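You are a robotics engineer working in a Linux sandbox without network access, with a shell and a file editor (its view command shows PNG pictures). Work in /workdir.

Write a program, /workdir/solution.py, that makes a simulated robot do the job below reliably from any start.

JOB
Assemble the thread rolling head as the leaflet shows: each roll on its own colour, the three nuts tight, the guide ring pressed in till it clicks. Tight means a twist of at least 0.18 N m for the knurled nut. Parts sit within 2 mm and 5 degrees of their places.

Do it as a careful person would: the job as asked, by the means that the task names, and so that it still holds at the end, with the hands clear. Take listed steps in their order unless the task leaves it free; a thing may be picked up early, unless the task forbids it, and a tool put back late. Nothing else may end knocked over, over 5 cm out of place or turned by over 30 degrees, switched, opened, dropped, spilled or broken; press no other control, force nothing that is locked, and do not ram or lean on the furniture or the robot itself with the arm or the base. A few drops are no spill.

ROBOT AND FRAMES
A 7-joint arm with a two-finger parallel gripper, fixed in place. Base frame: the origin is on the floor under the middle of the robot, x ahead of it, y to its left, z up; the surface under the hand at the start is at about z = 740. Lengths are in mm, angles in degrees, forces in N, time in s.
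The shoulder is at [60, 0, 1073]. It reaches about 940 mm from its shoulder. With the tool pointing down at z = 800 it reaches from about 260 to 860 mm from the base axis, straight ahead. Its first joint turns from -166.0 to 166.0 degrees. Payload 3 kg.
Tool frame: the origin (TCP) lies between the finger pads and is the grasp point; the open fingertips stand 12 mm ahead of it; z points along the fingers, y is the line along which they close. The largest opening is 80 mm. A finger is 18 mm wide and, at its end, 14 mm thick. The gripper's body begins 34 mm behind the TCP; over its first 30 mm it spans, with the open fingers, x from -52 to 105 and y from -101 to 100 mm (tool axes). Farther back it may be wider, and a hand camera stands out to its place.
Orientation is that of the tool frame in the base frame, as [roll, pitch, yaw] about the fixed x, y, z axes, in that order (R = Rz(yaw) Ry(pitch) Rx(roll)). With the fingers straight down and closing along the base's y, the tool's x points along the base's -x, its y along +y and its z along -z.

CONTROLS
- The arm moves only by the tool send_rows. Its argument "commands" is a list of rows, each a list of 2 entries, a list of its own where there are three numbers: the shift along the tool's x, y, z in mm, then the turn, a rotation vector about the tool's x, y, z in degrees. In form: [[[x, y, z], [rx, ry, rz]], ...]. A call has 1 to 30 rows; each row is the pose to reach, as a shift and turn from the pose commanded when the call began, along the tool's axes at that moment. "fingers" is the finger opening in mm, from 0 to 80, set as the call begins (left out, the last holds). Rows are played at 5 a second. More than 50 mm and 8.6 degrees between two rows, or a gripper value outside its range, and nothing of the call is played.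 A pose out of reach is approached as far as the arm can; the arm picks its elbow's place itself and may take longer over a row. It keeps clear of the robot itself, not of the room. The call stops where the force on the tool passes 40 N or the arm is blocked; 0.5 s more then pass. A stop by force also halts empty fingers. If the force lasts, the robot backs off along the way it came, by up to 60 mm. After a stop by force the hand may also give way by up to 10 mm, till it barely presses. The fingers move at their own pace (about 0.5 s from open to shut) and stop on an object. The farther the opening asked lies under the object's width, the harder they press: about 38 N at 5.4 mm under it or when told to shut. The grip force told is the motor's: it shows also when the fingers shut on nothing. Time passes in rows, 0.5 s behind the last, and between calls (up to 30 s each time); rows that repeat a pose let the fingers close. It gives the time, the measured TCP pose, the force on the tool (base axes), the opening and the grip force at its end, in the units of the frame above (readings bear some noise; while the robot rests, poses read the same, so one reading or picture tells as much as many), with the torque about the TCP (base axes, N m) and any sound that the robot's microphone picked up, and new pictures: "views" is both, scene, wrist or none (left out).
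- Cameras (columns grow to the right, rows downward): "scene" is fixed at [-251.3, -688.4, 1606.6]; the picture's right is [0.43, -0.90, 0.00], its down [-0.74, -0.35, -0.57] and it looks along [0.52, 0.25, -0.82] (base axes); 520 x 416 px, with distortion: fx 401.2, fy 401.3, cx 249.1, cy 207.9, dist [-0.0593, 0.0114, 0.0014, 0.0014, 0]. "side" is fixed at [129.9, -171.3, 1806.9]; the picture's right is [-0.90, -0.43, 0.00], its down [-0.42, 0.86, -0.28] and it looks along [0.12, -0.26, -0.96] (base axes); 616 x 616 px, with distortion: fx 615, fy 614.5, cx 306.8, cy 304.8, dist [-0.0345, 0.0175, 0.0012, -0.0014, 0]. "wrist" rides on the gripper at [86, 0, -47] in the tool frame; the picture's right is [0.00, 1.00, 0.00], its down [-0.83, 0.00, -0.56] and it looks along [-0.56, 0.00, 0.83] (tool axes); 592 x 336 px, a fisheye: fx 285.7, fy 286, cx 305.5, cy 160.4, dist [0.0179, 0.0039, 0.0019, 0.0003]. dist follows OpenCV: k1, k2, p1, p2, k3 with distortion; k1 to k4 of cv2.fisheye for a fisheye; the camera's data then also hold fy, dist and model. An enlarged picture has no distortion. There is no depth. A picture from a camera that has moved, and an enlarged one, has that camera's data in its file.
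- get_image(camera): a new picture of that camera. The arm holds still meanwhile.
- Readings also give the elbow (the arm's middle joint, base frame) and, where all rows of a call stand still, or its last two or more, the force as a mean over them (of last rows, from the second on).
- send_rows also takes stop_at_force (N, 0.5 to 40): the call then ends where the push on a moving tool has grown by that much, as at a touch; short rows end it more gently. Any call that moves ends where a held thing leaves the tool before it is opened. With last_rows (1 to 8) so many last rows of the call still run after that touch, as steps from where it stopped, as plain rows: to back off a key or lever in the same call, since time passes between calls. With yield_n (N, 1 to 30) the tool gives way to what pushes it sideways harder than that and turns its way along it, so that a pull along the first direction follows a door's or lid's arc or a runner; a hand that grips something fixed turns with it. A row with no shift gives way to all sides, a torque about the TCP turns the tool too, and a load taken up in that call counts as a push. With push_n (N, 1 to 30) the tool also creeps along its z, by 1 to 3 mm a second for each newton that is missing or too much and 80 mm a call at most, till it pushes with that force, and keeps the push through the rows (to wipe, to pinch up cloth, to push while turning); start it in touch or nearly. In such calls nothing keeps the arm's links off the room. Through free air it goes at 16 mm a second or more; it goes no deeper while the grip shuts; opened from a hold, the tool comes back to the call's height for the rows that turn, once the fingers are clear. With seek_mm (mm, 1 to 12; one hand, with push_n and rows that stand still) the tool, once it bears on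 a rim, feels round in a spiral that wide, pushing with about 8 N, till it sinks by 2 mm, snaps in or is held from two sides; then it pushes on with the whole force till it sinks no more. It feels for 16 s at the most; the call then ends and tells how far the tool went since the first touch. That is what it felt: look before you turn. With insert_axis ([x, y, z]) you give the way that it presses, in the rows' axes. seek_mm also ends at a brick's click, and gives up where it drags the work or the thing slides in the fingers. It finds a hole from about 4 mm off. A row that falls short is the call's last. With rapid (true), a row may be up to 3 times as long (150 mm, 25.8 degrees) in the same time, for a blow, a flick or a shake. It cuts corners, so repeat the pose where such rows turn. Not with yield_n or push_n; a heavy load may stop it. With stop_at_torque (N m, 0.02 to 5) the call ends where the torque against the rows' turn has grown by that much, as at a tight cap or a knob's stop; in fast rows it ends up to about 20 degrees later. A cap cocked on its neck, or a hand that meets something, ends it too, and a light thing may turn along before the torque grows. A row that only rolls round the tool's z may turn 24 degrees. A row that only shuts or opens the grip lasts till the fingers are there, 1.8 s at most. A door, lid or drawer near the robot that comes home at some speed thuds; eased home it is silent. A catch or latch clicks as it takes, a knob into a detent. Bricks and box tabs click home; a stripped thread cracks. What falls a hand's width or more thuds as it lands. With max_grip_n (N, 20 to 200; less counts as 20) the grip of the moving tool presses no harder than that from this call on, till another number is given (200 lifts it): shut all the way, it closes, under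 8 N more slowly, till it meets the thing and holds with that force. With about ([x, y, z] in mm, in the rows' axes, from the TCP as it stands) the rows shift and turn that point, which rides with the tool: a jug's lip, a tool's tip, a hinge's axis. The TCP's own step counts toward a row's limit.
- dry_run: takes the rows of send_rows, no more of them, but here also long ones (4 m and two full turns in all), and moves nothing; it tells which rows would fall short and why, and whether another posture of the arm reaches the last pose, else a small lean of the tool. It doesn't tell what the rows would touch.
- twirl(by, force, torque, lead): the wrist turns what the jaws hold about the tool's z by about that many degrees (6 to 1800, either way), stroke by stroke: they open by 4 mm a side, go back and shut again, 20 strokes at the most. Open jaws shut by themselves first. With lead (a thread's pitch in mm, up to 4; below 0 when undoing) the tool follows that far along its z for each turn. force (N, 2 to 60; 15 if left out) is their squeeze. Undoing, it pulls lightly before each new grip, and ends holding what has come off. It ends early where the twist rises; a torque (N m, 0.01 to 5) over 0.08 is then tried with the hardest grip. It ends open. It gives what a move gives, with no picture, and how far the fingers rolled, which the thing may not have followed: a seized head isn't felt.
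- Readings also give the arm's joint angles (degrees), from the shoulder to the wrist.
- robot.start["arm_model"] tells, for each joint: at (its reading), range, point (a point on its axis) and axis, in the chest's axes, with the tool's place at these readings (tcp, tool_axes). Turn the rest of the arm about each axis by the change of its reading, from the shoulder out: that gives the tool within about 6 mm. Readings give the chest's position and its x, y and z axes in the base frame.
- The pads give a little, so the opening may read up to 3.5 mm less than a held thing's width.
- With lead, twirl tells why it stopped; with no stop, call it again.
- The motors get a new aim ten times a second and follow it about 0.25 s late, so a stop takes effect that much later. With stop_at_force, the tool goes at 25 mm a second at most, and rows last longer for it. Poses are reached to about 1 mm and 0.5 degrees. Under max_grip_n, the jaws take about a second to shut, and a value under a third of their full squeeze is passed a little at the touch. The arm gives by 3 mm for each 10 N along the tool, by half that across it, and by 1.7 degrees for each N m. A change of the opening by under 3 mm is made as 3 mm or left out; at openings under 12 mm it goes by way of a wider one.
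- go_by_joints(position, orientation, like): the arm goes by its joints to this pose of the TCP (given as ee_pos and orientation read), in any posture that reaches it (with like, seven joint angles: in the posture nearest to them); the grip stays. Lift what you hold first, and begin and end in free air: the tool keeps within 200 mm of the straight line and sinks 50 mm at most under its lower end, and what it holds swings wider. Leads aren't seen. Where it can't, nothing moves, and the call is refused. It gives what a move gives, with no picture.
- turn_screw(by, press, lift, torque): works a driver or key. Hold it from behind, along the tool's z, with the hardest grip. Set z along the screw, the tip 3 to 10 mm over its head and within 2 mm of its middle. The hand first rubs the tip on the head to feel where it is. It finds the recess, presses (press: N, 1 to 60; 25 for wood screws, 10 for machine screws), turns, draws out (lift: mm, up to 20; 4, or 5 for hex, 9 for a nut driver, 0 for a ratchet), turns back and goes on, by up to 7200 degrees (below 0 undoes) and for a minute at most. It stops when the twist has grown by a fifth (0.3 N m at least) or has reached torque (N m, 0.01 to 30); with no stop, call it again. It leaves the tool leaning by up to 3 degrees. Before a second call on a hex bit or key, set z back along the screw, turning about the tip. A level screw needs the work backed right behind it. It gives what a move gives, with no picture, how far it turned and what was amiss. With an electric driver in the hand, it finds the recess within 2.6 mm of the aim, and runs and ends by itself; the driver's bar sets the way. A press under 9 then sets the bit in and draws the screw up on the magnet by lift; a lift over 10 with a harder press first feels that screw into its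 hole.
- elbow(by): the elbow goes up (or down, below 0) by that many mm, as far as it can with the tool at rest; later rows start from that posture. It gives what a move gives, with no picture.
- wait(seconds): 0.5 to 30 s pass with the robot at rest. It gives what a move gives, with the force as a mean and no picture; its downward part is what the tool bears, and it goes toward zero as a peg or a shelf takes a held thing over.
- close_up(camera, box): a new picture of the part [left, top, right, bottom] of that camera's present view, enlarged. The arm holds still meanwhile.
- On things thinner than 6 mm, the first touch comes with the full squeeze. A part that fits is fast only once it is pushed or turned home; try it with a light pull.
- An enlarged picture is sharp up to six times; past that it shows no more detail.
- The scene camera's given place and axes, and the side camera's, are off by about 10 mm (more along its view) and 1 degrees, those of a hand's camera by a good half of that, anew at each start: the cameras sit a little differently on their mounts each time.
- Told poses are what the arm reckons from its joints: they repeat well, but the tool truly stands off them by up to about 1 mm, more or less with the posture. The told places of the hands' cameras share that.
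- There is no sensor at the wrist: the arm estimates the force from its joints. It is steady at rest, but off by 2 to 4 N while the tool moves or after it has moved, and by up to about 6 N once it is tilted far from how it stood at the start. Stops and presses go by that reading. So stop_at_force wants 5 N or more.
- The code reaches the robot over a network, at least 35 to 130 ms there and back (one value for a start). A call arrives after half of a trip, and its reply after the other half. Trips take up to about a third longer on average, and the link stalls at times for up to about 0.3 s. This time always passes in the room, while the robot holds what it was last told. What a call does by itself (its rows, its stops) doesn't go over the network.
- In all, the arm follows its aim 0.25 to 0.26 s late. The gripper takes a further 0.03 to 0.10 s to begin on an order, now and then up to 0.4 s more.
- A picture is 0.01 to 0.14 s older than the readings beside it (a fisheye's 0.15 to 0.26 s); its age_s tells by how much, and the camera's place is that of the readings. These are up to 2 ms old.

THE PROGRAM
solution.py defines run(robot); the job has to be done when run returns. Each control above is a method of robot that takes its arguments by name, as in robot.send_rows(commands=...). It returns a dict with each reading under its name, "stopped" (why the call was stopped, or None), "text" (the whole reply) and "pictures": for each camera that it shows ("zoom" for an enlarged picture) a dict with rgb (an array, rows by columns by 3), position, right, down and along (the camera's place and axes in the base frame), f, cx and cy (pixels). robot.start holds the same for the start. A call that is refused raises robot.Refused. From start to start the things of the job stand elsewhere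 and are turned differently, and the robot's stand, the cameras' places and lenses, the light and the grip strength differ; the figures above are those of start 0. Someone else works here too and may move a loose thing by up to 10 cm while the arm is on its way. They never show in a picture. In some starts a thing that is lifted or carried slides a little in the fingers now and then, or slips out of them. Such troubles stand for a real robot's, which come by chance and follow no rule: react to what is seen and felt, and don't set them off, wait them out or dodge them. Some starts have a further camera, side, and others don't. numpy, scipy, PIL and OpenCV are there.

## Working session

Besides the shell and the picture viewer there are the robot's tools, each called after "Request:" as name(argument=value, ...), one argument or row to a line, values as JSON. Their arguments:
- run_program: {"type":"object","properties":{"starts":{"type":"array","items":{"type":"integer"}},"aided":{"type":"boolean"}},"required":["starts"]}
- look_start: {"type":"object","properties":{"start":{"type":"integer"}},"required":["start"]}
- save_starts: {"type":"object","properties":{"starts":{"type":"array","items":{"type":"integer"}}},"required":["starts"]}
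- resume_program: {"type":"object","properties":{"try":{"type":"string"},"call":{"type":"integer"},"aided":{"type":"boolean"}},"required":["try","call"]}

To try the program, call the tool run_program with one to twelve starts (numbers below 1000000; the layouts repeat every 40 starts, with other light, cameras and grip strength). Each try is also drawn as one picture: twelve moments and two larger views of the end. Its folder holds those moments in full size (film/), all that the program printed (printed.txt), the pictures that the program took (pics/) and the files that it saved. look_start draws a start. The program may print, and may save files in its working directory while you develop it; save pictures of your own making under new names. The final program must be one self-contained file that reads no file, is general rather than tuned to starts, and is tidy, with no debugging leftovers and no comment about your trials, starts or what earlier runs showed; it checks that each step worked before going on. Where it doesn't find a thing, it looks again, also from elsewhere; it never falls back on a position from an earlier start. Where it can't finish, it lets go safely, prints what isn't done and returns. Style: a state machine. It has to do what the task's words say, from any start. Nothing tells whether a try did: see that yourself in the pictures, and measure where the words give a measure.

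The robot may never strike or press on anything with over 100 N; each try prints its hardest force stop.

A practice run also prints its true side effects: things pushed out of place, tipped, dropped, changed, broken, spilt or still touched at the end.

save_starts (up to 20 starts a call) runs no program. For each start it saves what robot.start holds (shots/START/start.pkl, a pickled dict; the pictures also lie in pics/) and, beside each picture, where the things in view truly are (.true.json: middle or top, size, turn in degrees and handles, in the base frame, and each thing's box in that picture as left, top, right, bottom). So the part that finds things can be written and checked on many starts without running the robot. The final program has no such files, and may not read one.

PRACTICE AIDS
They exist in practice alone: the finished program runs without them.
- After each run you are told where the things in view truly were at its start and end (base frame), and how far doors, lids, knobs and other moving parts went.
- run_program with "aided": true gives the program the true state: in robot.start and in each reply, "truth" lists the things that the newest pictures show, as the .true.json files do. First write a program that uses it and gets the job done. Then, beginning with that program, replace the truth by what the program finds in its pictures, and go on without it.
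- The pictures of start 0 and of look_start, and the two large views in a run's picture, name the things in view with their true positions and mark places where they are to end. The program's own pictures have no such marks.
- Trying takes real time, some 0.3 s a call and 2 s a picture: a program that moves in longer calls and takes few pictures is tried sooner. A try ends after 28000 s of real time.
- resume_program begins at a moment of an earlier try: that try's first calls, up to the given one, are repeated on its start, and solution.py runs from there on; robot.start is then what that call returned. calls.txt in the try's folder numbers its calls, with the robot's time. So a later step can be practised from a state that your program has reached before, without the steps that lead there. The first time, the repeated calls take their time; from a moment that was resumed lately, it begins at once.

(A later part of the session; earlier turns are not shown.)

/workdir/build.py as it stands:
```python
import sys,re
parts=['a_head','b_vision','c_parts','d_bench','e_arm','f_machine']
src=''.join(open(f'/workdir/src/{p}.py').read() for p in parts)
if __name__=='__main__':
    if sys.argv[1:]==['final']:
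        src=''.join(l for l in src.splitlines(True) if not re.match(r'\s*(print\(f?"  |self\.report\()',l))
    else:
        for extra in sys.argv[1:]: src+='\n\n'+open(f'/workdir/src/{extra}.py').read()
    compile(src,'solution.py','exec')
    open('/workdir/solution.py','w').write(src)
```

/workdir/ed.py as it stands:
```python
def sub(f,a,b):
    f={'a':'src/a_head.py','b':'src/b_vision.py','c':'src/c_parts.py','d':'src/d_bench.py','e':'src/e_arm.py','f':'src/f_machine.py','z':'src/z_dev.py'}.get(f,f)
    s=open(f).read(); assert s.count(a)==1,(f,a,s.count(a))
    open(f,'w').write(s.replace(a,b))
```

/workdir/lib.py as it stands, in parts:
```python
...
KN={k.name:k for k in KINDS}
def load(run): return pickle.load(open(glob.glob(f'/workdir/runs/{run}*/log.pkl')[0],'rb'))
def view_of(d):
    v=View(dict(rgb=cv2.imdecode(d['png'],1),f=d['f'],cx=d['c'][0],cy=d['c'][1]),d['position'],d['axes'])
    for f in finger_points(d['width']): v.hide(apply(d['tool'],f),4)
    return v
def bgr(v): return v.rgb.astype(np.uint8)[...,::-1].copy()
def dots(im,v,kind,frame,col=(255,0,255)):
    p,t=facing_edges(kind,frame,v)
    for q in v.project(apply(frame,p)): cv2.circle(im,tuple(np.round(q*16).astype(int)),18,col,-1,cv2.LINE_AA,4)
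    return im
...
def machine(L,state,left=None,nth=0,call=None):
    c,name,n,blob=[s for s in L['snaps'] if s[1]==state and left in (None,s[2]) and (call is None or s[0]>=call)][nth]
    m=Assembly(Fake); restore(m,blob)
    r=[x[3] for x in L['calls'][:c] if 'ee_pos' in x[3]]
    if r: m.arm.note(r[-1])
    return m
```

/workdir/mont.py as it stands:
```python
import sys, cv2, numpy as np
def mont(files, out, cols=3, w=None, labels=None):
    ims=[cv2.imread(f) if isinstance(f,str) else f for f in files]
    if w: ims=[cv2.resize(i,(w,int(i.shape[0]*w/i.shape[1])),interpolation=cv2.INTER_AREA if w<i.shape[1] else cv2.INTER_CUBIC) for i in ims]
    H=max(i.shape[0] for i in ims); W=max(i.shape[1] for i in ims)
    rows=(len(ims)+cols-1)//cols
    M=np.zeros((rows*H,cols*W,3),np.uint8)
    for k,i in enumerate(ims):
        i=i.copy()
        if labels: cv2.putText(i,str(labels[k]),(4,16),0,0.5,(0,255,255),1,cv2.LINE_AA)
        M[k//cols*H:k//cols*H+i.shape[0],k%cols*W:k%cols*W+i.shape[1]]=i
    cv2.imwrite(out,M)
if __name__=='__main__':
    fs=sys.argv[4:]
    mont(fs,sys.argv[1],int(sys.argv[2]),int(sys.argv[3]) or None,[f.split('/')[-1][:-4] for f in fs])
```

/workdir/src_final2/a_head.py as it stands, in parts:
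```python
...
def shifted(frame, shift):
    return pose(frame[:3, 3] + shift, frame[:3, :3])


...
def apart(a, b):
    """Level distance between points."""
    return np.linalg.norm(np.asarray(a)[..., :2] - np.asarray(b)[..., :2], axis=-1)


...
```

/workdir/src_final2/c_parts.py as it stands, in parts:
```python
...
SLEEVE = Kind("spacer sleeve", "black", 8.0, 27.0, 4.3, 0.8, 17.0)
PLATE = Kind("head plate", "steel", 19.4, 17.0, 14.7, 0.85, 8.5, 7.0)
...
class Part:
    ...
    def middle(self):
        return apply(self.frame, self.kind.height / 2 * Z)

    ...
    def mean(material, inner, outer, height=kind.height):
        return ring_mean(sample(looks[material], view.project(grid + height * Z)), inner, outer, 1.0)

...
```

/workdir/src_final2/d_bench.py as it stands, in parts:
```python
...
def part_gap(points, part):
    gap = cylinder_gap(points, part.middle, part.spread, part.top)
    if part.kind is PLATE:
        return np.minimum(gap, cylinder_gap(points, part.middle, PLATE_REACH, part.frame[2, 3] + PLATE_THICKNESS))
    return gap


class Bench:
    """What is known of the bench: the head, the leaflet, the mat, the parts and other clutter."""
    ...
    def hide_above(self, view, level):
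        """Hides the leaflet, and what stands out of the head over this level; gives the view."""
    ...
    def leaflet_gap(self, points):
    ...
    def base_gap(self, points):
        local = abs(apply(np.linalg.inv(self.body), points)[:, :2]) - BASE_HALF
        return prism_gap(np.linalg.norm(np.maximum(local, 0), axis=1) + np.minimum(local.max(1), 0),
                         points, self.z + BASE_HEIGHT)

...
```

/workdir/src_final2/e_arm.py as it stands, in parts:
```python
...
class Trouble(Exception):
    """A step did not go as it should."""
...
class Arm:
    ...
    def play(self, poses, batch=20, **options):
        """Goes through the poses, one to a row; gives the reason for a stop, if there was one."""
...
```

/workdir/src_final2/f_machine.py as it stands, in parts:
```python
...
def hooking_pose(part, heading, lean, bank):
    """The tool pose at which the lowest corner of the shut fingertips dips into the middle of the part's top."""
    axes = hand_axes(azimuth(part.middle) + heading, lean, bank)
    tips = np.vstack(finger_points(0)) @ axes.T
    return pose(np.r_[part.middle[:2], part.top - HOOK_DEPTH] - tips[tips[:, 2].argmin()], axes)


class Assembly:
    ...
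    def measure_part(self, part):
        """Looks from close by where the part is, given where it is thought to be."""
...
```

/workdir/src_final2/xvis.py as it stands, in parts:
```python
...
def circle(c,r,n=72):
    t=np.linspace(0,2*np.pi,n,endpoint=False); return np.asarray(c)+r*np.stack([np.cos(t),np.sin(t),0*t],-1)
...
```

```bash
cd /workdir && cat src/e_arm.py; cat runs/044_start400/pics/332_zoom.json
```

```text
# ---------------------------------------------------------------- the arm

ROW_LENGTH, ROW_ANGLE = 46.0, 7.8   # the most from one row to the next


class Trouble(Exception):
    """A step did not go as it should."""


class OutOfReach(Trouble):
    """The arm cannot take up a pose."""


def azimuth(point):
    return bearing(point - SHOULDER)


def hand_pose(position, heading, lean=0.0, bank=0.0):
    """A tool pose whose heading is counted from the direction away from the robot."""
    return pose(position, hand_axes(azimuth(position) + heading, lean, bank))


def heading_of(tool):
    return wrap(bearing(tool[:3, 1]) - 90 - azimuth(tool[:3, 3]) - 45) + 45


def viewing_pose(target, heading, lean, span):
    """The tool pose that aims the hand camera at the target."""
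    axes = hand_axes(azimuth(target) + heading, lean)
    return pose(target - axes @ (CAMERA_AT + span * CAMERA_AXES[:, 2]), axes)


def at_height(tool, z):
    return shifted(tool, (z - tool[2, 3]) * Z)


def distance(a, b):
    """How far two tool poses differ, taken at a hand's breadth."""
    return np.linalg.norm(a[:3, 3] - b[:3, 3]) + 50 * Rotation.from_matrix(a[:3, :3].T @ b[:3, :3]).magnitude()


def halfway(a, b, share):
    spin = Rotation.from_matrix(a[:3, :3].T @ b[:3, :3]).as_rotvec()
    return pose(a[:3, 3] + share * (b[:3, 3] - a[:3, 3]), a[:3, :3] @ Rotation.from_rotvec(share * spin).as_matrix())


def between(start, goal, via=()):
    """Eased poses from start to goal by way of some places, round the robot's base and within the wrist's range."""
    def attitude(tool):
        tilt = Rotation.from_matrix(hand_pose(tool[:3, 3], heading_of(tool))[:3, :3].T @ tool[:3, :3])
        return np.r_[heading_of(tool), tilt.as_rotvec(degrees=True)]

    def tool_at(share):
        radius, around, z = (np.interp(share * marks[-1], marks, column) for column in columns)
        heading, *tilt = first + share * (last - first)
        upright = hand_pose(SHOULDER * [1, 1, 0] + polar(radius, around, z), heading)
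        return upright @ pose(np.zeros(3), Rotation.from_rotvec(tilt, degrees=True).as_matrix())

    first, last = attitude(start), attitude(goal)
    places = np.array([start[:3, 3], *via, goal[:3, 3]])
    columns = apart(places, SHOULDER), [azimuth(place) for place in places], places[:, 2]
    marks = along_way(places)
    shares = np.linspace(0, 1, 3 * len(places))
    tools = np.array([tool_at(share) for share in shares])
    moves = np.linalg.inv(tools[:-1]) @ tools[1:]
    rows = np.maximum(np.linalg.norm(moves[:, :3, 3], axis=1) / ROW_LENGTH,
                      np.degrees(Rotation.from_matrix(moves[:, :3, :3]).magnitude()) / ROW_ANGLE)
    rows = np.r_[0, np.cumsum(rows + 1e-6)]
    times = np.linspace(0, 1, int(1.5 * rows[-1]) + 2)[1:]
    return [tool_at(share) for share in np.interp(rows[-1] * times ** 2 * (3 - 2 * times), rows, shares)]


def along_way(places):
    """How far each of the places lies from the first, by way of the others."""
    return np.r_[0, np.cumsum(np.linalg.norm(np.diff(places, axis=0), axis=1) + 1e-6)]


class Arm:
    """The robot's controls in terms of poses, and its latest readings."""

    def __init__(self, robot):
        self.robot = robot
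        self.mount = np.zeros(6)
        self.lens = robot.start["pictures"]["wrist"]
        self.shut = False       # whether the fingers were last told to grip
        self.clicked = False    # whether a click was heard since this was last cleared
        self.cramped = False    # whether it fell short of a pose since it last took up the plain posture
        self.note(robot.start)

    def note(self, reply):
        """Takes in a reply; gives the reason why the call ended early, if it did."""
        self.reply = reply
        self.tool = pose(reply["ee_pos"], Rotation.from_euler("xyz", reply["orientation"], degrees=True).as_matrix())
        self.aim = self.tool
        self.width = reply["grip_width"]
        self.clicked |= any(sound in str(reply.get("heard")) for sound in ("snap", "click"))
        fell_short = "out of reach" in reply.get("text", "")
        self.cramped |= fell_short
        return reply.get("stopped") or ("out of reach" if fell_short else None)

    def send(self, shifts, turns, **options):
        """Sends rows; gives the reason for a stop, if there was one."""
        self.shut = options["fingers"] == 0 if "fingers" in options else self.shut
        commands = np.stack([shifts, turns], 1).tolist()
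        return self.note(self.robot.send_rows(commands=commands, **options))

    def play(self, poses, batch=20, **options):
        """Goes through the poses, one to a row; gives the reason for a stop, if there was one."""
        for first in range(0, len(poses), batch):
            goals = poses[first:first + batch]
            rows = np.linalg.inv(self.aim) @ goals
            turns = Rotation.from_matrix(rows[:, :3, :3]).as_rotvec(degrees=True)
            stopped = self.send(rows[:, :3, 3], turns, **options)
            if stopped:
                return stopped
            self.aim = goals[-1]
        return None

    def move(self, *goals, via=(), **options):
        """Goes through the goals in free air and comes to rest at the last; via leads from the first to the second."""
        poses = [self.aim]
        for index, goal in enumerate(goals):
            if distance(poses[-1], goal) > 1.5 or goal is goals[-1]:
                poses += between(poses[-1], goal, via if index == 1 else ())
        stopped = self.play(poses[1:] + poses[-1:], **options)
        if stopped == "out of reach" or not stopped and distance(self.tool, goals[-1]) > 6:
            raise OutOfReach("the arm falls short")
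        if stopped:
            raise Trouble(stopped)
        self.aim = halfway(self.aim, self.tool, 0.3)

    def lower(self, depth, force, step=2.0):
        """Goes straight down until something bears the hand; tells whether something did."""
        drops = np.linspace(0, depth, int(depth / step) + 2)[1:]
        return bool(self.play([shifted(self.aim, -drop * Z) for drop in drops], 30, stop_at_force=force))

    def feel_in(self, width, force):
        """Presses straight down, feeling round for the hole where the part bears on a rim."""
        down = self.aim[:3, :3].T @ -Z
        self.send(*np.zeros((2, 2, 3)), push_n=force, seek_mm=width, insert_axis=down.tolist())

    def roll(self, degrees, pace, sink=0.0, **options):
        """Turns the upright hand clockwise, pace degrees to a row, while it sinks; gives the reason for a stop."""
        shares = np.linspace(0, 1, int(abs(degrees) / pace) + 2)[1:, None]
        goal = self.aim @ pose(sink * Z, turn(Z, degrees))
        stopped = self.send(shares * sink * Z, shares * degrees * Z, **options)
        if not stopped:
            self.aim = goal
        return stopped

    def unwind(self):
        """Takes up the plain posture, high over the bench, if the arm is cramped or its shoulder has wound up."""
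        around = azimuth(self.tool[:3, 3])
        if not self.cramped and abs(self.reply["joint angles"][0] - around) < 55:
            return
        raised = at_height(self.aim, max(self.aim[2, 3], 1020))
        plain = hand_pose(SHOULDER * [1, 1, 0] + polar(543, around, 1060), 0)
        for goal in (raised, hand_pose(raised[:3, 3], heading_of(raised)), plain):
            with suppress(OutOfReach):
                self.move(goal)
        self.cramped = False
        orientation = Rotation.from_matrix(plain[:3, :3]).as_euler("xyz", degrees=True)
        with suppress(self.robot.Refused):
            self.note(self.robot.go_by_joints(position=plain[:3, 3].tolist(), orientation=orientation.tolist(),
                                              like=[around, 0, 0, 120, 0, 60, 0]))

    def fingers(self, opening):
        """Sets the fingers, a second time if a passing jolt halted them."""
        for _ in range(2):
            stopped = self.play([self.aim], fingers=float(np.clip(opening, 0, 80)))
            if not stopped or np.linalg.norm(self.reply["force"]) > 12:
                break

    def release(self, opening):
        """Takes the push off the held part, then opens the fingers."""
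        if self.tool[2, 3] > self.aim[2, 3] + 0.5:
            self.play([at_height(self.aim, self.tool[2, 3])])
        self.fingers(opening)

    def grips(self, width):
        return -4.5 < self.width - width < 1.5

    def look(self, target, half):
        """An enlarged picture from the hand camera, half pixels to each side of the target."""
        ray = (apply(np.linalg.inv(self.tool), target) - CAMERA_AT) @ CAMERA_AXES
        pixel = [self.lens["cx"], self.lens["cy"]] + self.lens["f"] * np.radians(angle_between(ray, Z)) * unit(ray[:2])
        column, row = np.clip(pixel, half, np.array(self.lens["rgb"].shape[1::-1]) - half)
        box = [int(edge) for edge in (column - half, row - half, column + half, row + half)]
        view = mounted_view(self.robot.close_up(camera="wrist", box=box)["pictures"]["zoom"], self.tool, self.mount)
        for finger in finger_points(self.width):
            view.hide(apply(self.tool, finger), 4)
        return view


{"position": [343.4, -431.3, 978.2], "right": [0.6395, -0.57, -0.5158], "down": [-0.6395, -0.7669, 0.0544], "along": [-0.4266, 0.2952, -0.855], "f": 477.2, "cx": 100.9, "cy": 176.1, "age_s": 0.217}
```

```bash
cd /workdir && cat res.py && python3 res.py 045 choose 6 && sed -n 1,200p src/c_parts.py
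```

```text
"""res.py RUN state steps_left [nth] [extra...]: builds solution.py to resume there; prints the call number"""
import sys,pickle,glob,base64,build
run,state,left=sys.argv[1:4]; rest=sys.argv[4:]
nth=int(rest.pop(0)) if rest and rest[0].lstrip('-').isdigit() else 0
f=glob.glob(f'/workdir/runs/{run}*/log.pkl')[0]
L=pickle.load(open(f,'rb'))
c,name,n,blob=[s for s in L['snaps'] if s[1]==state and s[2]==int(left)][nth]
src=build.src+'\n\n'+open('src/z_dev.py').read()+f'\nRESUME = ({name!r}, {base64.b85encode(blob)!r})\n'
for e in rest: src+='\n\n'+open(f'src/{e}.py').read()
open('solution.py','w').write(src)
print(f.split('/')[-2],'call',c+L.get('base',0))
045_start400 call 228
# ---------------------------------------------------------------- the parts

@dataclass(eq=False)
class Kind:
    """A kind of part. Its origin is the middle of its foot and its z axis points up."""
    name: str
    material: str
    radius: float       # where the fingers take it
    height: float
    bore: float         # radius of its hole
    chamfer: float
    grip_depth: float   # how far the fingertips reach below its top
    shoulder: float = 0.0   # height at which the gripped wall begins
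    collar: float = 0.0     # radius below that height
    rest: float = 0.0       # how far over its seat it rests until it is screwed or pressed home
    paint: tuple = ()       # the radii of a painted ring on its end faces
    top_only: bool = False  # whether only the edges of its top are to be matched

    @property
    def width(self):
        return 2 * self.radius

    @cached_property
    def crown(self):
        return replace(self, top_only=True)

    @property
    def extent(self):
        return PLATE_REACH if self is PLATE else self.radius

    @property
    def steady_tilt(self):
        """The tilt from which it surely rocks back to rest."""
        return min(22, np.degrees(np.arctan2((self.collar or self.radius) - self.chamfer, self.height / 2)))

    @property
    def fallen_tilts(self):
        """The angles from upright at which it may lean or lie."""
        if not self.collar:
            return 50, 90
        return np.degrees(np.arctan2(self.shoulder, self.radius - self.collar)), 90, 180


SPINDLE = Kind("roll spindle", "steel", 7.0, 47.0, 0.0, 1.5, 19.0)
BUSH = Kind("bronze bush", "gold", 11.0, 26.0, 7.25, 1.0, 17.0)
ROLLS = [Kind(colour + " thread roll", colour.replace("yellow", "gold"), 22.5, 26.0, 11.25, 1.0, 14.0,
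              paint=(12.45, 20.5))
         for colour in COLOURS]
SLEEVE = Kind("spacer sleeve", "black", 8.0, 27.0, 4.3, 0.8, 17.0)
PLATE = Kind("head plate", "steel", 19.4, 17.0, 14.7, 0.85, 8.5, 7.0)
NUT = Kind("knurled nut", "steel", 13.0, 17.0, 4.3, 0.8, 8.0, 7.0, 8.0, 7.9)
RING = Kind("guide ring", "gold", 18.0, 20.2, 11.1, 0.85, 8.5, 10.2, 14.5, 1.1)
KINDS = [PLATE, *ROLLS, RING, NUT, BUSH, SLEEVE, SPINDLE]

PLATE_THICKNESS = 7.0
PLATE_REACH = 63.5
PLATE_HOLES = [(SEAT_CIRCLE, 0, 7.45), (STUD_CIRCLE, 60, 4.45)]   # circle, first angle, radius


def circle_edges(centre, radius, faces):
    """Rows of point, tangent and the two adjoining faces' normals, given as (outward, up)."""
    angles = np.linspace(0, 360, int(np.clip(5 * radius, 24, 72)), endpoint=False)
    return np.stack([centre + polar(radius, angles), polar(1, angles + 90),
                     *(polar(out, angles, up) for out, up in faces)], 1)


@cache
def crease_edges(kind):
    """The circles at which a part's faces, or their colours, meet."""
    if kind is PLATE:
        holes = [circle_edges(polar(circle, first + 120 * i, PLATE_THICKNESS), radius, [(0, 1), (0, 1)])
                 for circle, first, radius in PLATE_HOLES for i in range(3)]
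        return np.vstack(holes + [crease_edges(PLATE.crown)])
    cut, slope = kind.chamfer, np.sqrt(0.5)
    circles = []
    for z, up, radius in ((kind.height, 1, kind.radius), (0.0, -1, kind.collar or kind.radius)):
        flat, wall, outer, inner = (0, up), (1, 0), (slope, up * slope), (-slope, up * slope)
        circles += [(z, radius - cut, flat, outer), (z - up * cut, radius, wall, outer)]
        if kind.bore:
            circles += [(z, edge, flat, flat) for edge in kind.paint or [kind.bore + cut]]
            circles += [(z - up * cut, kind.bore, inner, inner)]
    if kind.collar:
        circles.append((kind.shoulder + cut, kind.radius, (1, 0), (slope, -slope)))
    return np.vstack([circle_edges(z * Z, radius, faces) for z, radius, *faces in circles
                      if z > kind.height / 2 + 2 or not kind.top_only])


def facing_edges(kind, frame, view):
    """Points and tangents (in the part's frame) of the edges that face the camera."""
    eye = apply(np.linalg.inv(frame), view.position)
    edges = crease_edges(kind)
    sight = unit(eye - edges[:, 0])
    edges = edges[np.maximum((edges[:, 2] * sight).sum(1), (edges[:, 3] * sight).sum(1)) > 0.1]
    points, tangents = edges[:, 0], edges[:, 1]
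    if kind is not PLATE and not kind.top_only and np.hypot(*eye[:2]) > 1.5 * kind.radius:
        graze = np.degrees(np.arccos(kind.radius / np.hypot(*eye[:2])))
        heights = np.linspace(kind.shoulder + 2, kind.height - 2, int((kind.height - kind.shoulder) / 1.5))
        sides = np.vstack([polar(kind.radius, bearing(eye) + side * graze, heights) for side in (-1, 1)])
        points, tangents = np.vstack([points, sides]), np.vstack([tangents, np.tile(Z, (len(sides), 1))])
    return points, tangents


class EdgeMap:
    """The strength and the direction of the edges in one view."""

    def __init__(self, view):
        self.view = view
        tone = cv2.GaussianBlur(np.log(view.rgb + 25), (0, 0), 1.0)
        gx, gy = (cv2.Sobel(tone, cv2.CV_32F, *order) / 8 for order in ((1, 0), (0, 1)))
        self.tensor = np.dstack([(gx * gx).sum(2), (gx * gy).sum(2), (gy * gy).sum(2), ~view.hidden])
        self.floor = 2 * np.sqrt(np.median(self.tensor[..., 0] + self.tensor[..., 2])) + 0.006

    def normals(self, frame, points, tangents):
        """The directions in the picture across these edges of a part."""
        along = self.view.project(apply(frame, points + 0.05 * tangents)) - self.view.project(apply(frame, points))
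        return (unit(along)[:, ::-1] * [1, -1]).astype(np.float32)

    def contrast(self, pixels, normals):
        """The picture's slope along the normals less that across them, and whether the pixels are shown."""
        xx, xy, yy, shown = np.moveaxis(sample(self.tensor, pixels), -1, 0)
        nx, ny = normals[..., 0], normals[..., 1]
        along = np.maximum(xx * nx * nx + 2 * xy * nx * ny + yy * ny * ny, 0)
        shown = shown > 0.99
        return np.maximum(np.sqrt(along) - np.sqrt(np.maximum(xx + yy - along, 0)), 0) * shown, shown

    def targets(self, kind, frame, span):
        """A function that tells how far the part's edges lie, in a frame near this one, from the nearest seen ones."""
        points, tangents = facing_edges(kind, frame, self.view)
        pixels, normals = self.view.project(apply(frame, points)), self.normals(frame, points, tangents)
        steps = np.linspace(-1, 1, 21) * max(span * self.view.pixels_per_mm(frame[:3, 3]), 2.5)
        curves, shown = self.contrast(pixels[:, None] + steps[:, None] * normals[:, None], normals[:, None])
        offsets, heights = peaks(curves, steps, np.exp(-2 * (steps / steps[-1]) ** 2))
        weights = ramp(heights, 0.5 * self.floor, 4 * self.floor) * shown.all(1)
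        return lambda near: weights * (((self.view.project(apply(near, points)) - pixels) * normals).sum(1) - offsets)


class Edges:
    """The edges in one or more views of a place, to which those of a part are matched."""

    def __init__(self, *views, most_points=1000):
        self.maps = [EdgeMap(view) for view in views]
        self.view = views[0]
        self.most_points = most_points

    def search(self, kind, frames, slides=(), reach=0.0):
        """The best match, scored from 0 to 1, among the frames, each slid by up to reach."""
        best = 0.0, frames[0]
        step = 1.5 / self.view.pixels_per_mm(frames[0][:3, 3])
        ticks = step * np.arange(-(reach // step), reach // step + 1)
        shifts = np.zeros((1, 3))
        for slide in slides:
            shifts = (shifts[:, None] + ticks[:, None] * slide).reshape(-1, 3)
        for frame in frames:
            matched, seen, total = np.zeros((3, len(shifts)))
            for edges in self.maps:
                points, tangents = facing_edges(kind, frame, edges.view)
                points, tangents = (rows[::len(points) // self.most_points + 1] for rows in (points, tangents))
                if len(points):
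                    pixels = edges.view.project(apply(frame, points) + shifts[:, None])
                    contrast, shown = edges.contrast(pixels, edges.normals(frame, points, tangents))
                    matched += (contrast / (contrast + 2 * edges.floor)).sum(1)
                    seen += shown.sum(1)
                    total += len(points)
            scores = matched / np.maximum(seen, 0.35 * total + 1)
            if scores.max() > best[0]:
                best = scores.max(), shifted(frame, shifts[scores.argmax()])
        return best

    def refine(self, kind, frame, slides, hinges=()):
        """Slides and turns the frame onto the nearest edges; gives the match and the frame."""
        def moved(x):
            spin = Rotation.from_rotvec(x[len(slides):] @ np.reshape(hinges, (-1, 3)), degrees=True).as_matrix()
            return shifted(swung(frame, spin, apply(frame, kind.height * Z)), x[:len(slides)] @ np.array(slides))

        for span in (1.0, 0.6, 0.4):
            targets = [edges.targets(kind, frame, span) for edges in self.maps]
            fit = least_squares(lambda x: np.concatenate([misses(moved(x)) for misses in targets] + [0.05 * x]),
                                np.zeros(len(slides) + len(hinges)), loss="cauchy", f_scale=0.6)
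            frame = moved(fit.x)
        return self.search(kind, [frame])

    def climb(self, kind, frame):
        """Slides and tilts the frame in all ways for as long as the match gets better."""
        match = 0.0
        for angle in (12, 12, 12, 12, 6, 6, 3):
            middle = apply(frame, kind.height / 2 * Z)
            tilts = [turn(frame[:3, :3] @ polar(1, around), angle) for around in range(0, 360, 60)]
            match, frame = self.search(kind, [frame] + [swung(frame, tilt, middle) for tilt in tilts], (X, Y, Z), 4)
        return match, frame

    def fit_standing(self, kind, frame):
        """The match and the frame of a part that stands about here."""
        if kind is PLATE:
            _, frame = self.search(PLATE.crown, [frame], (X, Y), 6)
            _, frame = self.search(kind, spun(frame, range(120)))
            return self.refine(kind, frame, (X, Y), (Z,))
        _, frame = self.search(kind, [frame], (X, Y), 12 if kind is SLEEVE else 6)
        return self.refine(kind, frame, (X, Y))

    def fit_held(self, kind, frame, tool):
```

Request:
resume_program(
  try="044_start400",
  call=223,
)

```text
start 400: the program ran to its end; ended at 1945 s after 544 calls; force stops 0; side effects: head sleeve0 on the floor; picture: runs/046_start400/film.png
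truly, at the start (base frame, mm): roll spindle middle [525.0, -423.0, 763.0], turned 14.0 degrees; bronze bush middle [395.0, -532.0, 753.0], turned 31.0 degrees; red thread roll middle [183.0, -311.0, 753.0], turned 100.0 degrees; spacer sleeve middle [153.0, -491.0, 753.0], turned 92.0 degrees; roll spindle middle [560.0, -116.0, 763.0], turned -8.0 degrees; bronze bush middle [328.0, -564.0, 753.0], turned 53.0 degrees; yellow thread roll middle [380.0, -182.0, 753.0], turned 165.0 degrees; spacer sleeve middle [-29.0, -533.0, 753.0], turned 85.0 degrees; roll spindle middle [419.0, -493.0, 763.0], turned 48.0 degrees; bronze bush middle [497.0, -230.0, 753.0], turned 173.0 degrees; blue thread roll middle [279.0, -262.0, 753.0], turned -169.0 degrees; spacer sleeve middle [201.0, -588.0, 753.0], turned -144.0 degrees; head plate middle [122.0, -676.0, 748.0], turned 62.0 degrees; knurled nut middle [139.0, -542.0, 748.0], turned 119.0 degrees; knurled nut middle [-81.0, -567.0, 748.0], turned 178.0 degrees; knurled nut middle [199.0, -748.0, 748.0], turned 99.0 degrees
truly, at the end (base frame, mm): roll spindle middle [246.0, -484.0, 819.0], turned -11.0 degrees; bronze bush middle [245.0, -484.0, 823.0], turned 56.0 degrees; red thread roll middle [232.0, -429.0, 823.0], turned 65.0 degrees; spacer sleeve middle [-691.0, -655.0, 8.0], turned 167.0 degrees; roll spindle middle [286.0, -444.0, 819.0], turned -58.0 degrees; bronze bush middle [231.0, -429.0, 823.0], turned -172.0 degrees; yellow thread roll middle [287.0, -444.0, 823.0], turned 165.0 degrees; spacer sleeve middle [291.0, -490.0, 823.0], turned 120.0 degrees; roll spindle middle [231.0, -429.0, 819.0], turned 63.0 degrees; bronze bush middle [286.0, -444.0, 823.0], turned 134.0 degrees; blue thread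 roll middle [245.0, -484.0, 823.0], turned 176.0 degrees; spacer sleeve middle [205.0, -466.0, 823.0], turned -164.0 degrees; head plate middle [122.0, -676.0, 748.0], turned 62.0 degrees; knurled nut middle [139.0, -542.0, 748.0], turned 119.0 degrees; knurled nut middle [-81.0, -567.0, 748.0], turned 178.0 degrees; knurled nut middle [199.0, -748.0, 748.0], turned 99.0 degrees
END steps left 6
```

```bash
cd /workdir; cut -c1-150 runs/046_start400/dev.txt | head -90
```

```text
choose c0 t440 spacer sleeve
  grasp 124 22 0 32.036692165115255
  near 0.07 [-1.8 -3. ] 90
approach: the spacer sleeve is not where it was
recover c3 t446 spacer sleeve
search c4 t448 spacer sleeve
  locate None
  locate (0.3, [246.0, -507.0, 761.0], 90)
  locate (0.3, [233.0, -502.0, 818.0], 90)
  locate (0.47, [283.0, -449.0, 836.0], 63)
  locate (0.63, [369.0, -707.0, 773.0], 50)
choose c52 t571 spacer sleeve
make_room c52 t571 spacer sleeve
  hook [ 81.8  40.  -40. ] -3.3
  near 0.60 [4.8 1.8] 50
draw_near: the arm falls short
recover c56 t593 spacer sleeve
search c58 t596 spacer sleeve
  locate None
  locate (0.21, [170.0, -688.0, 754.0], 50)
  locate (0.25, [260.0, -544.0, 761.0], 90)
  locate (0.32, [211.0, -478.0, 831.0], 28)
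  locate (0.37, [242.0, -439.0, 844.0], 90)
  locate (0.65, [377.0, -715.0, 773.0], 50)
choose c106 t712 spacer sleeve
make_room c106 t712 spacer sleeve
  hook [156.1 -39.  -39. ] 5.3
make_room: there is no room to take the spacer sleeve
recover c106 t712 spacer sleeve
search c107 t727 spacer sleeve
  locate None
  locate (0.21, [166.0, -687.0, 759.0], 55)
  locate (0.43, [292.0, -392.0, 761.0], 90)
  locate (0.3, [308.0, -443.0, 818.0], 90)
  locate (0.49, [245.0, -480.0, 833.0], 128)
  locate (0.67, [375.0, -715.0, 776.0], 52)
choose c169 t879 spacer sleeve
make_room c169 t879 spacer sleeve
  hook [153.9 -37.6 -39.1] 2.6
make_room: there is no room to take the spacer sleeve
recover c169 t879 spacer sleeve
search c170 t896 spacer sleeve
  locate None
  locate (0.21, [176.0, -657.0, 748.0], 90)
  locate (0.29, [245.0, -506.0, 761.0], 90)
  locate (0.34, [233.0, -501.0, 818.0], 90)
  locate (0.43, [284.0, -448.0, 835.0], 50)
  locate (0.65, [376.0, -716.0, 773.0], 50)
choose c216 t1014 spacer sleeve
make_room c216 t1014 spacer sleeve
  hook [155.5 -39.8 -39.4] 5.5
make_room: there is no room to take the spacer sleeve
recover c216 t1014 spacer sleeve
search c217 t1030 spacer sleeve
  locate None
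  locate (0.22, [169.0, -690.0, 754.0], 50)
  locate (0.25, [260.0, -543.0, 761.0], 90)
  locate (0.37, [213.0, -478.0, 833.0], 49)
  locate (0.38, [212.0, -469.0, 840.0], 85)
  locate (0.66, [376.0, -716.0, 773.0], 50)
choose c264 t1151 spacer sleeve
make_room c264 t1151 spacer sleeve
  hook [154.8 -39.1 -39.2] 5.3
make_room: there is no room to take the spacer sleeve
recover c264 t1151 spacer sleeve
search c265 t1166 spacer sleeve
  locate None
  locate (0.22, [167.0, -686.0, 754.0], 50)
  locate (0.42, [200.0, -493.0, 761.0], 90)
  locate (0.3, [308.0, -442.0, 818.0], 90)
  locate (0.36, [245.0, -468.0, 850.0], 50)
  locate (0.66, [371.0, -716.0, 773.0], 36)
choose c328 t1315 spacer sleeve
make_room c328 t1315 spacer sleeve
  hook [153.2 -37.1 -38.6] 2.0
make_room: there is no room to take the spacer sleeve
recover c328 t1315 spacer sleeve
search c329 t1331 spacer sleeve
  locate None
  locate (0.22, [170.0, -688.0, 754.0], 50)
  locate (0.29, [234.0, -531.0, 761.0], 90)
  locate (0.31, [235.0, -503.0, 818.0], 90)
  locate (0.46, [283.0, -448.0, 836.0], 54)
  locate (0.63, [377.0, -714.0, 773.0], 50)
choose c375 t1455 spacer sleeve
make_room c375 t1455 spacer sleeve
  hook [ 75.2  39.3 -36.8] 5.2
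make_room: there is no room to take the spacer sleeve
recover c375 t1455 spacer sleeve
search c376 t1470 spacer sleeve
```

```bash
cd /workdir && cat > t_ph.py <<'EOF'
from lib import *
L=load('046')
m=machine(L,'make_room')
b=m.bench
print(b.leaflet, [ (len(t), t.mean(0)) for t in b.clutter])
p=m.part; print(p.middle,b.leaflet_gap(p.outline).min())
im=np.zeros((*b.bare.shape,3),np.uint8)
im[b.table]=(60,60,60); im[b.bare]=(0,110,0); im[b.white&~b.bare]=(200,200,200)
g=b.leaflet_gap(b.grid.reshape(-1,3)+Z).reshape(b.bare.shape)
im[abs(g)<1.5]=(0,0,255)
for t in b.clutter:
    i=np.round((t[:,:2]-b.grid[0,0,:2])/2).astype(int); im[i[:,1],i[:,0]]=(255,200,0)
i=np.round((p.middle[:2]-b.grid[0,0,:2])/2).astype(int); cv2.circle(im,tuple(i.tolist()),5,(255,0,255),2)
vs=[d for d in L['views'] if d['call']<=52][-3:]
ims=[cv2.resize(im[::-1],(500,500),interpolation=cv2.INTER_AREA)]
for d in vs[:2]:
    v=view_of(d); o=dots(bgr(v),v,SLEEVE,p.frame); b.hide_above(v,b.z+18); o[v.hidden]//=2
    ims.append(cv2.resize(o,(500,500)))
cv2.imwrite('t.png',np.hstack(ims))
EOF
python3 t_ph.py
```

```text
(array([[   0.76,    0.65,    0.  ,  406.86],
       [  -0.65,    0.76,    0.  , -612.59],
       [   0.  ,    0.  ,    1.  ,  739.59],
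       [   0.  ,    0.  ,    0.  ,    1.  ]]), np.float64(211.6328215970829)) [(17030, array([ 489.44, -670.89,  757.59])), (428, array([ 387.16, -731.  ,  757.59])), (1736, array([ 484.15, -327.47,  757.59]))]
[ 368.9  -706.76  772.81] -19.458981803389186
```

View /workdir/t.png

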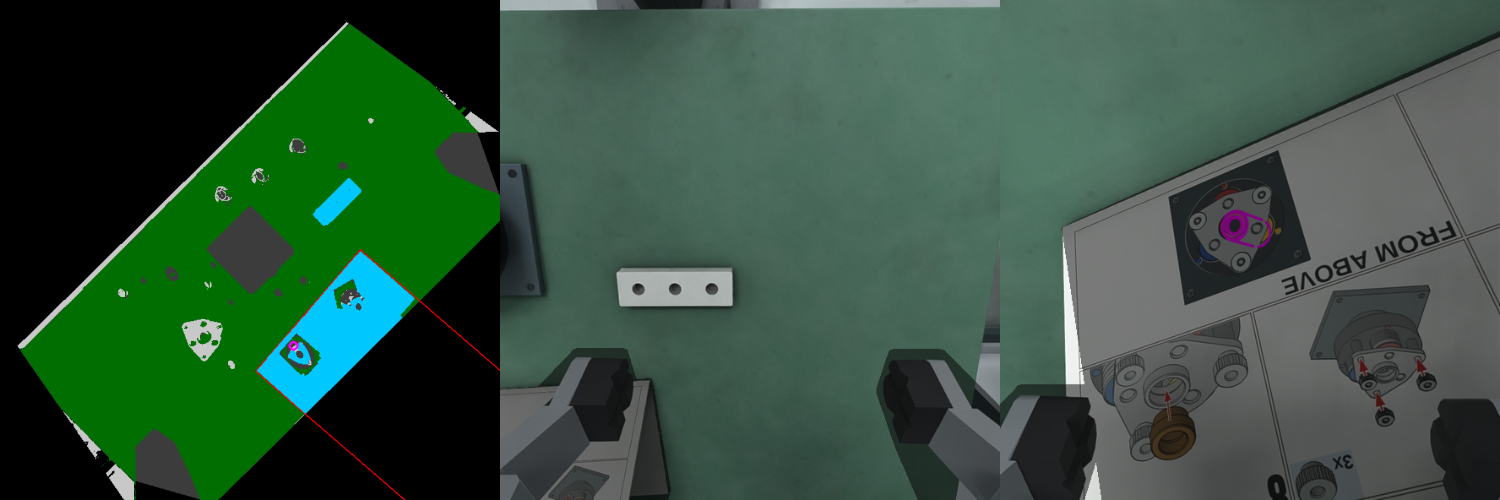

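```bash
cd /workdir && grep -h -A2 "tug" runs/040_*/dev.txt runs/041_*/dev.txt runs/042_start78/dev.txt runs/043_*/dev.txt | cut -c1-150 | grep -v "^--" | head -50; python3 - <<'EOF'
from ed import sub
sub('d','''        """Whether the part could be where it seems to be, without sinking into the bench, the head or a known part."""
        depths = [self.z - part.bottom, -self.base_gap(part.outline).min(),
''','''        """Whether the part could be where it seems to be, without sinking into anything that is known."""
        depths = [self.z - part.bottom, -self.base_gap(part.outline).min(), -self.leaflet_gap(part.outline).min() - 3,
''')
sub('d','''                   for other in self.loose if other.checked and other.kind is not part.kind]
''','''                   for other in self.loose if other.checked and other.kind is not part.kind]
        depths += [-part_gap(part.outline, other).min()
                   for other in self.fitted if other.kind is not PLATE and other.kind.radius > part.kind.bore]
''')
sub('f','''            if len(places) < 16:
''','''            if len(places) < 16 and np.median(self.bench.leaflet_gap(top)) > 0:
''')
EOF
cat > t_adm.py <<'EOF'
from lib import *
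import os
for f in sorted(glob.glob('runs/*/log.pkl')):
    if int(f.split('/')[1][:3])<19: continue
    try: L=pickle.load(open(f,'rb'))
    except Exception as e: continue
    S=L['snaps']
    for i,(c,name,n,blob) in enumerate(S):
        if name=='approach' and i>1 and S[i-1][1]=='choose' and S[i-2][1]=='search':
            try:
                d,b,*_=pickle.loads(zlib.decompress(blob))
            except Exception as e: continue
            P=lambda o: Part(KN[o[1]],*o[2:])
            p=P(d['part']); fitted=[P(o) for o in b['fitted']]
            bench=Bench.__new__(Bench); bench.leaflet=b['leaflet']
            lf=-bench.leaflet_gap(p.outline).min()-3
            ft=max([-part_gap(p.outline,o).min() for o in fitted if o.kind is not PLATE and o.kind.radius>p.kind.bore],default=-99)
            if max(lf,ft)>-6: print(f.split('/')[1],c,p.kind.name,p.middle.round(),round(p.tilt),round(p.sureness,2),'leaflet',round(lf,1),'fitted',round(ft,1),[s[1] for s in S[i+1:i+4]])
EOF
python3 t_adm.py
```

```text
  tug None [ -7.7 -12.1  -1. ] [855.3 336.9 748.7]
  near 0.73 [-2.4 -4.8] 0
make_room c37 t1184 knurled nut
  tug None [ -7.9 -10.9  -1.2] [848.9 326.  748.7]
  near 0.74 [-3.2 -3.5] 0
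make_room c46 t1218 knurled nut
  tug None [ -7.7 -11.8  -0.9] [841.5 316.6 748.7]
  near 0.73 [-2.  -3.7] 0
  grasp 80 22 -12 42.0
  tug None [ -5.7 -15.9  -0.7] [180.9 455.3 753.2]
  near 0.82 [-4.6 -6.4] 0
TUGGED bronze bush [173.3 440.9 753.2] 0
  tug stopped in row 5: the force on the tool changed by as much as was asked; the commanded pose now lies on the row's line, as far along as the tool
  near 0.83 [ 5.2 -0.9] 0
TUGGED red thread roll [371.4 140.4 753.2] 0
  tug None [-9.6 11.2  0.6] [666.4 -65.6 753.7]
  near 0.84 [ 4.  -4.4] 0
TUGGED spacer sleeve [665.3 -65.  753.7] 0
  tug stopped in row 5: the force on the tool changed by as much as was asked; the commanded pose now lies on the row's line, as far along as the tool
  near 0.78 [4.4 0.9] 0
TUGGED head plate [649.4 128.1 748.7] 0
  tug None [ 1.4 21.3 -1.9] [744.4  54.4 750.3]
  near 0.78 [-0.2 -0.6] 0
TUGGED guide ring [744.9  64.3 750.3] 0
  tug None [-9.2  4.   1.7] [438.1 416.5 763.7]
  near 0.64 [ 4.5 -2. ] 0
TUGGED roll spindle [438.2 416.6 763.7] 0
  tug None [ -7.7 -11.7   0. ] [856.1 337.7 749. ]
  near 0.72 [-3.7 -5.9] 0
make_room c405 t802 knurled nut
  tug None [ -7.6 -11.9   0.8] [848.6 325.5 749. ]
  near 0.73 [3.9 5.1] 0
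make_room c414 t834 knurled nut
  tug None [ -7.2 -12.3  -0. ] [848.5 324.7 749. ]
  near 0.72 [-3.6 -5.7] 0
  grasp 90 22 -18 31.0
  tug None [ -7.7 -12.1   0.5] [842.3 313.2 749. ]
  near 0.74 [ 0.2 -0.8] 0
  grasp 90 22 -18 31.0
  tug None [-10.   -9.3   0.3] [860.6 311.8 751.9]
  near 0.31 [-2.7  5.8] 54
make_room c487 t1038 knurled nut
  tug None [ -9.2 -11.    0.7] [851.8 311.5 751.9]
  near 0.29 [-5.9 -3. ] 54
make_room c496 t1066 knurled nut
  tug None [ -7.8 -11.7  -2.3] [839.  302.2 751.9]
  near 0.42 [1.9 4.5] 54
make_room c505 t1094 knurled nut
  tug None [ -7.4 -12.3  -1.9] [837.8 302.1 751.9]
  near 0.41 [4.8 4.1] 54
019_start46 246 head plate [ 552. -299.  749.] 0 0.53 leaflet -79.4 fitted -4.3 ['recover', 'search', 'choose']
019_start46 252 head plate [ 553. -300.  749.] 0 0.54 leaflet -78.1 fitted -5.3 ['grip', 'recover', 'search']
019_start46 299 head plate [ 554. -299.  749.] 0 0.6 leaflet -77.7 fitted -4.8 ['give_up', 'choose', 'approach']
025_start134 289 bronze bush [898.   8. 770.] 90 0.64 leaflet 27.1 fitted -216.3 ['make_room', 'recover', 'search']
025_start134 320 bronze bush [903.   7. 754.] 111 0.64 leaflet 40.3 fitted -221.2 ['make_room', 'recover', 'search']
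025_start134 350 bronze bush [897.   8. 770.] 90 0.63 leaflet 26.8 fitted -216.0 ['make_room', 'recover', 'search']
025_start134 381 bronze bush [898.   8. 770.] 90 0.63 leaflet 27.2 fitted -216.3 ['make_room', 'recover', 'search']
025_start134 416 bronze bush [898.  10. 770.] 90 0.63 leaflet 27.1 fitted -215.8 ['make_room', 'recover', 'search']
025_start134 446 bronze bush [897.   9. 770.] 90 0.64 leaflet 26.5 fitted -215.2 ['make_room', 'recover', 'search']
025_start134 481 bronze bush [903.   7. 754.] 112 0.65 leaflet 40.5 fitted -221.4 ['make_room', 'recover', 'search']
025_start134 512 bronze bush [898.   8. 770.] 90 0.63 leaflet 27.2 fitted -216.4 ['make_room', 'recover', 'search']
025_start134 542 bronze bush [897.   8. 770.] 90 0.64 leaflet 26.5 fitted -215.2 ['make_room', 'recover', 'search']
025_start134 577 bronze bush [898.   8. 770.] 90 0.64 leaflet 27.0 fitted -216.0 ['make_room', 'give_up']
046_start400 52 spacer sleeve [ 369. -707.  773.] 50 0.63 leaflet 16.5 fitted -209.1 ['make_room', 'draw_near', 'recover']
046_start400 106 spacer sleeve [ 377. -715.  773.] 50 0.65 leaflet 25.0 fitted -219.2 ['make_room', 'recover', 'search']
046_start400 169 spacer sleeve [ 375. -715.  776.] 52 0.67 leaflet 21.8 fitted -218.2 ['make_room', 'recover', 'search']
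046_start400 216 spacer sleeve [ 376. -716.  773.] 50 0.65 leaflet 24.6 fitted -219.6 ['make_room', 'recover', 'search']
046_start400 264 spacer sleeve [ 376. -716.  773.] 50 0.66 leaflet 24.5 fitted -219.5 ['make_room', 'recover', 'search']
046_start400 328 spacer sleeve [ 371. -716.  773.] 36 0.66 leaflet 22.9 fitted -218.1 ['make_room', 'recover', 'search']
046_start400 375 spacer sleeve [ 377. -714.  773.] 50 0.63 leaflet 25.1 fitted -219.0 ['make_room', 'recover', 'search']
046_start400 435 spacer sleeve [ 373. -716.  774.] 41 0.65 leaflet 22.8 fitted -218.7 ['make_room', 'recover', 'search']
046_start400 490 spacer sleeve [ 375. -716.  773.] 50 0.65 leaflet 24.0 fitted -219.1 ['make_room', 'recover', 'search']
046_start400 541 spacer sleeve [ 376. -716.  773.] 50 0.65 leaflet 24.4 fitted -219.4 ['make_room', 'give_up']
```

```bash
cd /workdir && python3 - <<'EOF'
from ed import sub
sub('f','''        if best.fun > 1:
''','''        if best.fun > 1 or self.part.bottom > bench.z + 3:
''')
sub('f','''        """The heading, lean and bank that leave the most room round the hand while it hooks the part."""
''','''        """The heading, lean and bank that leave the most room round the hand while it hooks a part on the bench."""
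''')
sub('f','''        tool = hooking_pose(self.part, *self.hook)
        tug = ''','''        before, tool = self.part.middle, hooking_pose(self.part, *self.hook)
        tug = ''')
sub('f','''        stopped = arm.play([shifted(arm.aim, share * tug) for share in np.linspace(0.2, 1, 5)], stop_at_force=12)
        print("  tug", stopped, (arm.tool - tool)[:3, 3].round(1), self.part.middle.round(1))
''','''        arm.play([shifted(arm.aim, share * tug) for share in np.linspace(0.2, 1, 5)], stop_at_force=12)
        print("  tug", (arm.tool - tool)[:3, 3].round(1), self.part.middle.round(1))
''')
sub('f','''        self.measure_part(Part(kind, shifted(self.part.frame, tug / 2)))
        return self.approach
''','''        self.measure_part(Part(kind, shifted(self.part.frame, tug / 2)))
        if apart(self.part.middle, before) < 2:
            raise Trouble(f"the {kind.name} has not come nearer")
        return self.approach
''')
EOF
python3 res.py 045 choose 6
```

```text
045_start400 call 228
```

Request:
resume_program(
  try="044_start400",
  call=223,
)

```text
start 400: the program ran to its end; ended at 1078 s after 279 calls; force stops 0; side effects: head sleeve0 on the floor; picture: runs/047_start400/film.png
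truly, at the start (base frame, mm): roll spindle middle [525.0, -423.0, 763.0], turned 14.0 degrees; bronze bush middle [395.0, -532.0, 753.0], turned 31.0 degrees; red thread roll middle [183.0, -311.0, 753.0], turned 100.0 degrees; spacer sleeve middle [153.0, -491.0, 753.0], turned 92.0 degrees; roll spindle middle [560.0, -116.0, 763.0], turned -8.0 degrees; bronze bush middle [328.0, -564.0, 753.0], turned 53.0 degrees; yellow thread roll middle [380.0, -182.0, 753.0], turned 165.0 degrees; spacer sleeve middle [-29.0, -533.0, 753.0], turned 85.0 degrees; roll spindle middle [419.0, -493.0, 763.0], turned 48.0 degrees; bronze bush middle [497.0, -230.0, 753.0], turned 173.0 degrees; blue thread roll middle [279.0, -262.0, 753.0], turned -169.0 degrees; spacer sleeve middle [201.0, -588.0, 753.0], turned -144.0 degrees; head plate middle [122.0, -676.0, 748.0], turned 62.0 degrees; knurled nut middle [139.0, -542.0, 748.0], turned 119.0 degrees; knurled nut middle [-81.0, -567.0, 748.0], turned 178.0 degrees; knurled nut middle [199.0, -748.0, 748.0], turned 99.0 degrees
truly, at the end (base frame, mm): roll spindle middle [246.0, -484.0, 819.0], turned -11.0 degrees; bronze bush middle [245.0, -484.0, 823.0], turned 56.0 degrees; red thread roll middle [232.0, -429.0, 823.0], turned 65.0 degrees; roll spindle middle [286.0, -444.0, 819.0], turned -58.0 degrees; bronze bush middle [231.0, -429.0, 823.0], turned -172.0 degrees; yellow thread roll middle [287.0, -444.0, 823.0], turned 165.0 degrees; spacer sleeve middle [291.0, -490.0, 823.0], turned 120.0 degrees; roll spindle middle [231.0, -429.0, 819.0], turned 63.0 degrees; blue thread roll middle [245.0, -484.0, 823.0], turned 176.0 degrees; spacer sleeve middle [205.0, -466.0, 823.0], turned -164.0 degrees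; head plate middle [122.0, -676.0, 748.0], turned 62.0 degrees; knurled nut middle [139.0, -542.0, 748.0], turned 119.0 degrees; knurled nut middle [-81.0, -567.0, 748.0], turned 178.0 degrees; knurled nut middle [199.0, -748.0, 748.0], turned 99.0 degrees; flanged guide ring middle [45.0, -515.0, 750.0], turned 178.0 degrees
END steps left 6
```

```bash
cd /workdir; cut -c1-150 runs/047_start400/dev.txt | head -70
```

```text
choose c0 t440 spacer sleeve
  grasp 124 22 0 32.036692165115255
  near 0.08 [-2.2 -3.5] 90
approach: the spacer sleeve is not where it was
recover c3 t446 spacer sleeve
search c4 t448 spacer sleeve
  locate None
  locate (0.29, [307.0, -409.0, 758.0], 98)
  locate (0.24, [300.0, -480.0, 818.0], 90)
  locate (0.38, [235.0, -455.0, 849.0], 0)
  locate (0.36, [486.0, -330.0, 757.0], 114)
  locate None
search: no spacer sleeve is seen
recover c88 t647 spacer sleeve
search c89 t649 spacer sleeve
  locate (0.27, [259.0, -544.0, 763.0], 109)
  locate (0.27, [212.0, -478.0, 830.0], 27)
  locate (0.37, [215.0, -468.0, 844.0], 90)
  locate (0.36, [519.0, -298.0, 757.0], 112)
  locate None
  locate (0.22, [136.0, -213.0, 748.0], 90)
search: no spacer sleeve is seen
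recover c189 t880 spacer sleeve
search c190 t882 spacer sleeve
  locate (0.43, [292.0, -392.0, 761.0], 90)
  locate (0.28, [269.0, -421.0, 824.0], 50)
  locate (0.34, [275.0, -457.0, 850.0], 50)
  locate (0.35, [487.0, -330.0, 757.0], 112)
  locate None
search: no spacer sleeve is seen
Not done; still to be fitted: spacer sleeve, head plate, knurled nut, knurled nut, knurled nut, guide ring
END steps left 6
```

```bash
cd /workdir && python3 build.py final && cp solution.py final_3.py && rm -rf src_final3 && cp -r src src_final3 && diff final_2.py final_3.py; python3 -m pyflakes solution.py 2>&1 | head; grep -n "print(" solution.py; awk 'length>120' solution.py | wc -l
```

```text
891,892c891,892
<         """Whether the part could be where it seems to be, without sinking into the bench, the head or a known part."""
<         depths = [self.z - part.bottom, -self.base_gap(part.outline).min(),
---
>         """Whether the part could be where it seems to be, without sinking into anything that is known."""
>         depths = [self.z - part.bottom, -self.base_gap(part.outline).min(), -self.leaflet_gap(part.outline).min() - 3,
897a898,899
>         depths += [-part_gap(part.outline, other).min()
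>                    for other in self.fitted if other.kind is not PLATE and other.kind.radius > part.kind.bore]
1496c1498
<             if len(places) < 16:
---
>             if len(places) < 16 and np.median(self.bench.leaflet_gap(top)) > 0:
1549c1551
<         """The heading, lean and bank that leave the most room round the hand while it hooks the part."""
---
>         """The heading, lean and bank that leave the most room round the hand while it hooks a part on the bench."""
1558c1560
<         if best.fun > 1:
---
>         if best.fun > 1 or self.part.bottom > bench.z + 3:
1584c1586
<         tool = hooking_pose(self.part, *self.hook)
---
>         before, tool = self.part.middle, hooking_pose(self.part, *self.hook)
1589c1591
<         stopped = arm.play([shifted(arm.aim, share * tug) for share in np.linspace(0.2, 1, 5)], stop_at_force=12)
---
>         arm.play([shifted(arm.aim, share * tug) for share in np.linspace(0.2, 1, 5)], stop_at_force=12)
1592a1595,1596
>         if apart(self.part.middle, before) < 2:
>             raise Trouble(f"the {kind.name} has not come nearer")
python3.13: No module named pyflakes
1320:                print(f"{state.__name__}: {trouble}")
1325:            print("Not done; still to be fitted:", ", ".join(step.kind.name for step in self.steps))
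1327:            print("The head is assembled.")
1845:            print(f"check: the {step.kind.name} is not in its place")
1856:            print(f"check: the {step.kind.name} stands {height:.0f} mm too high")
0
```

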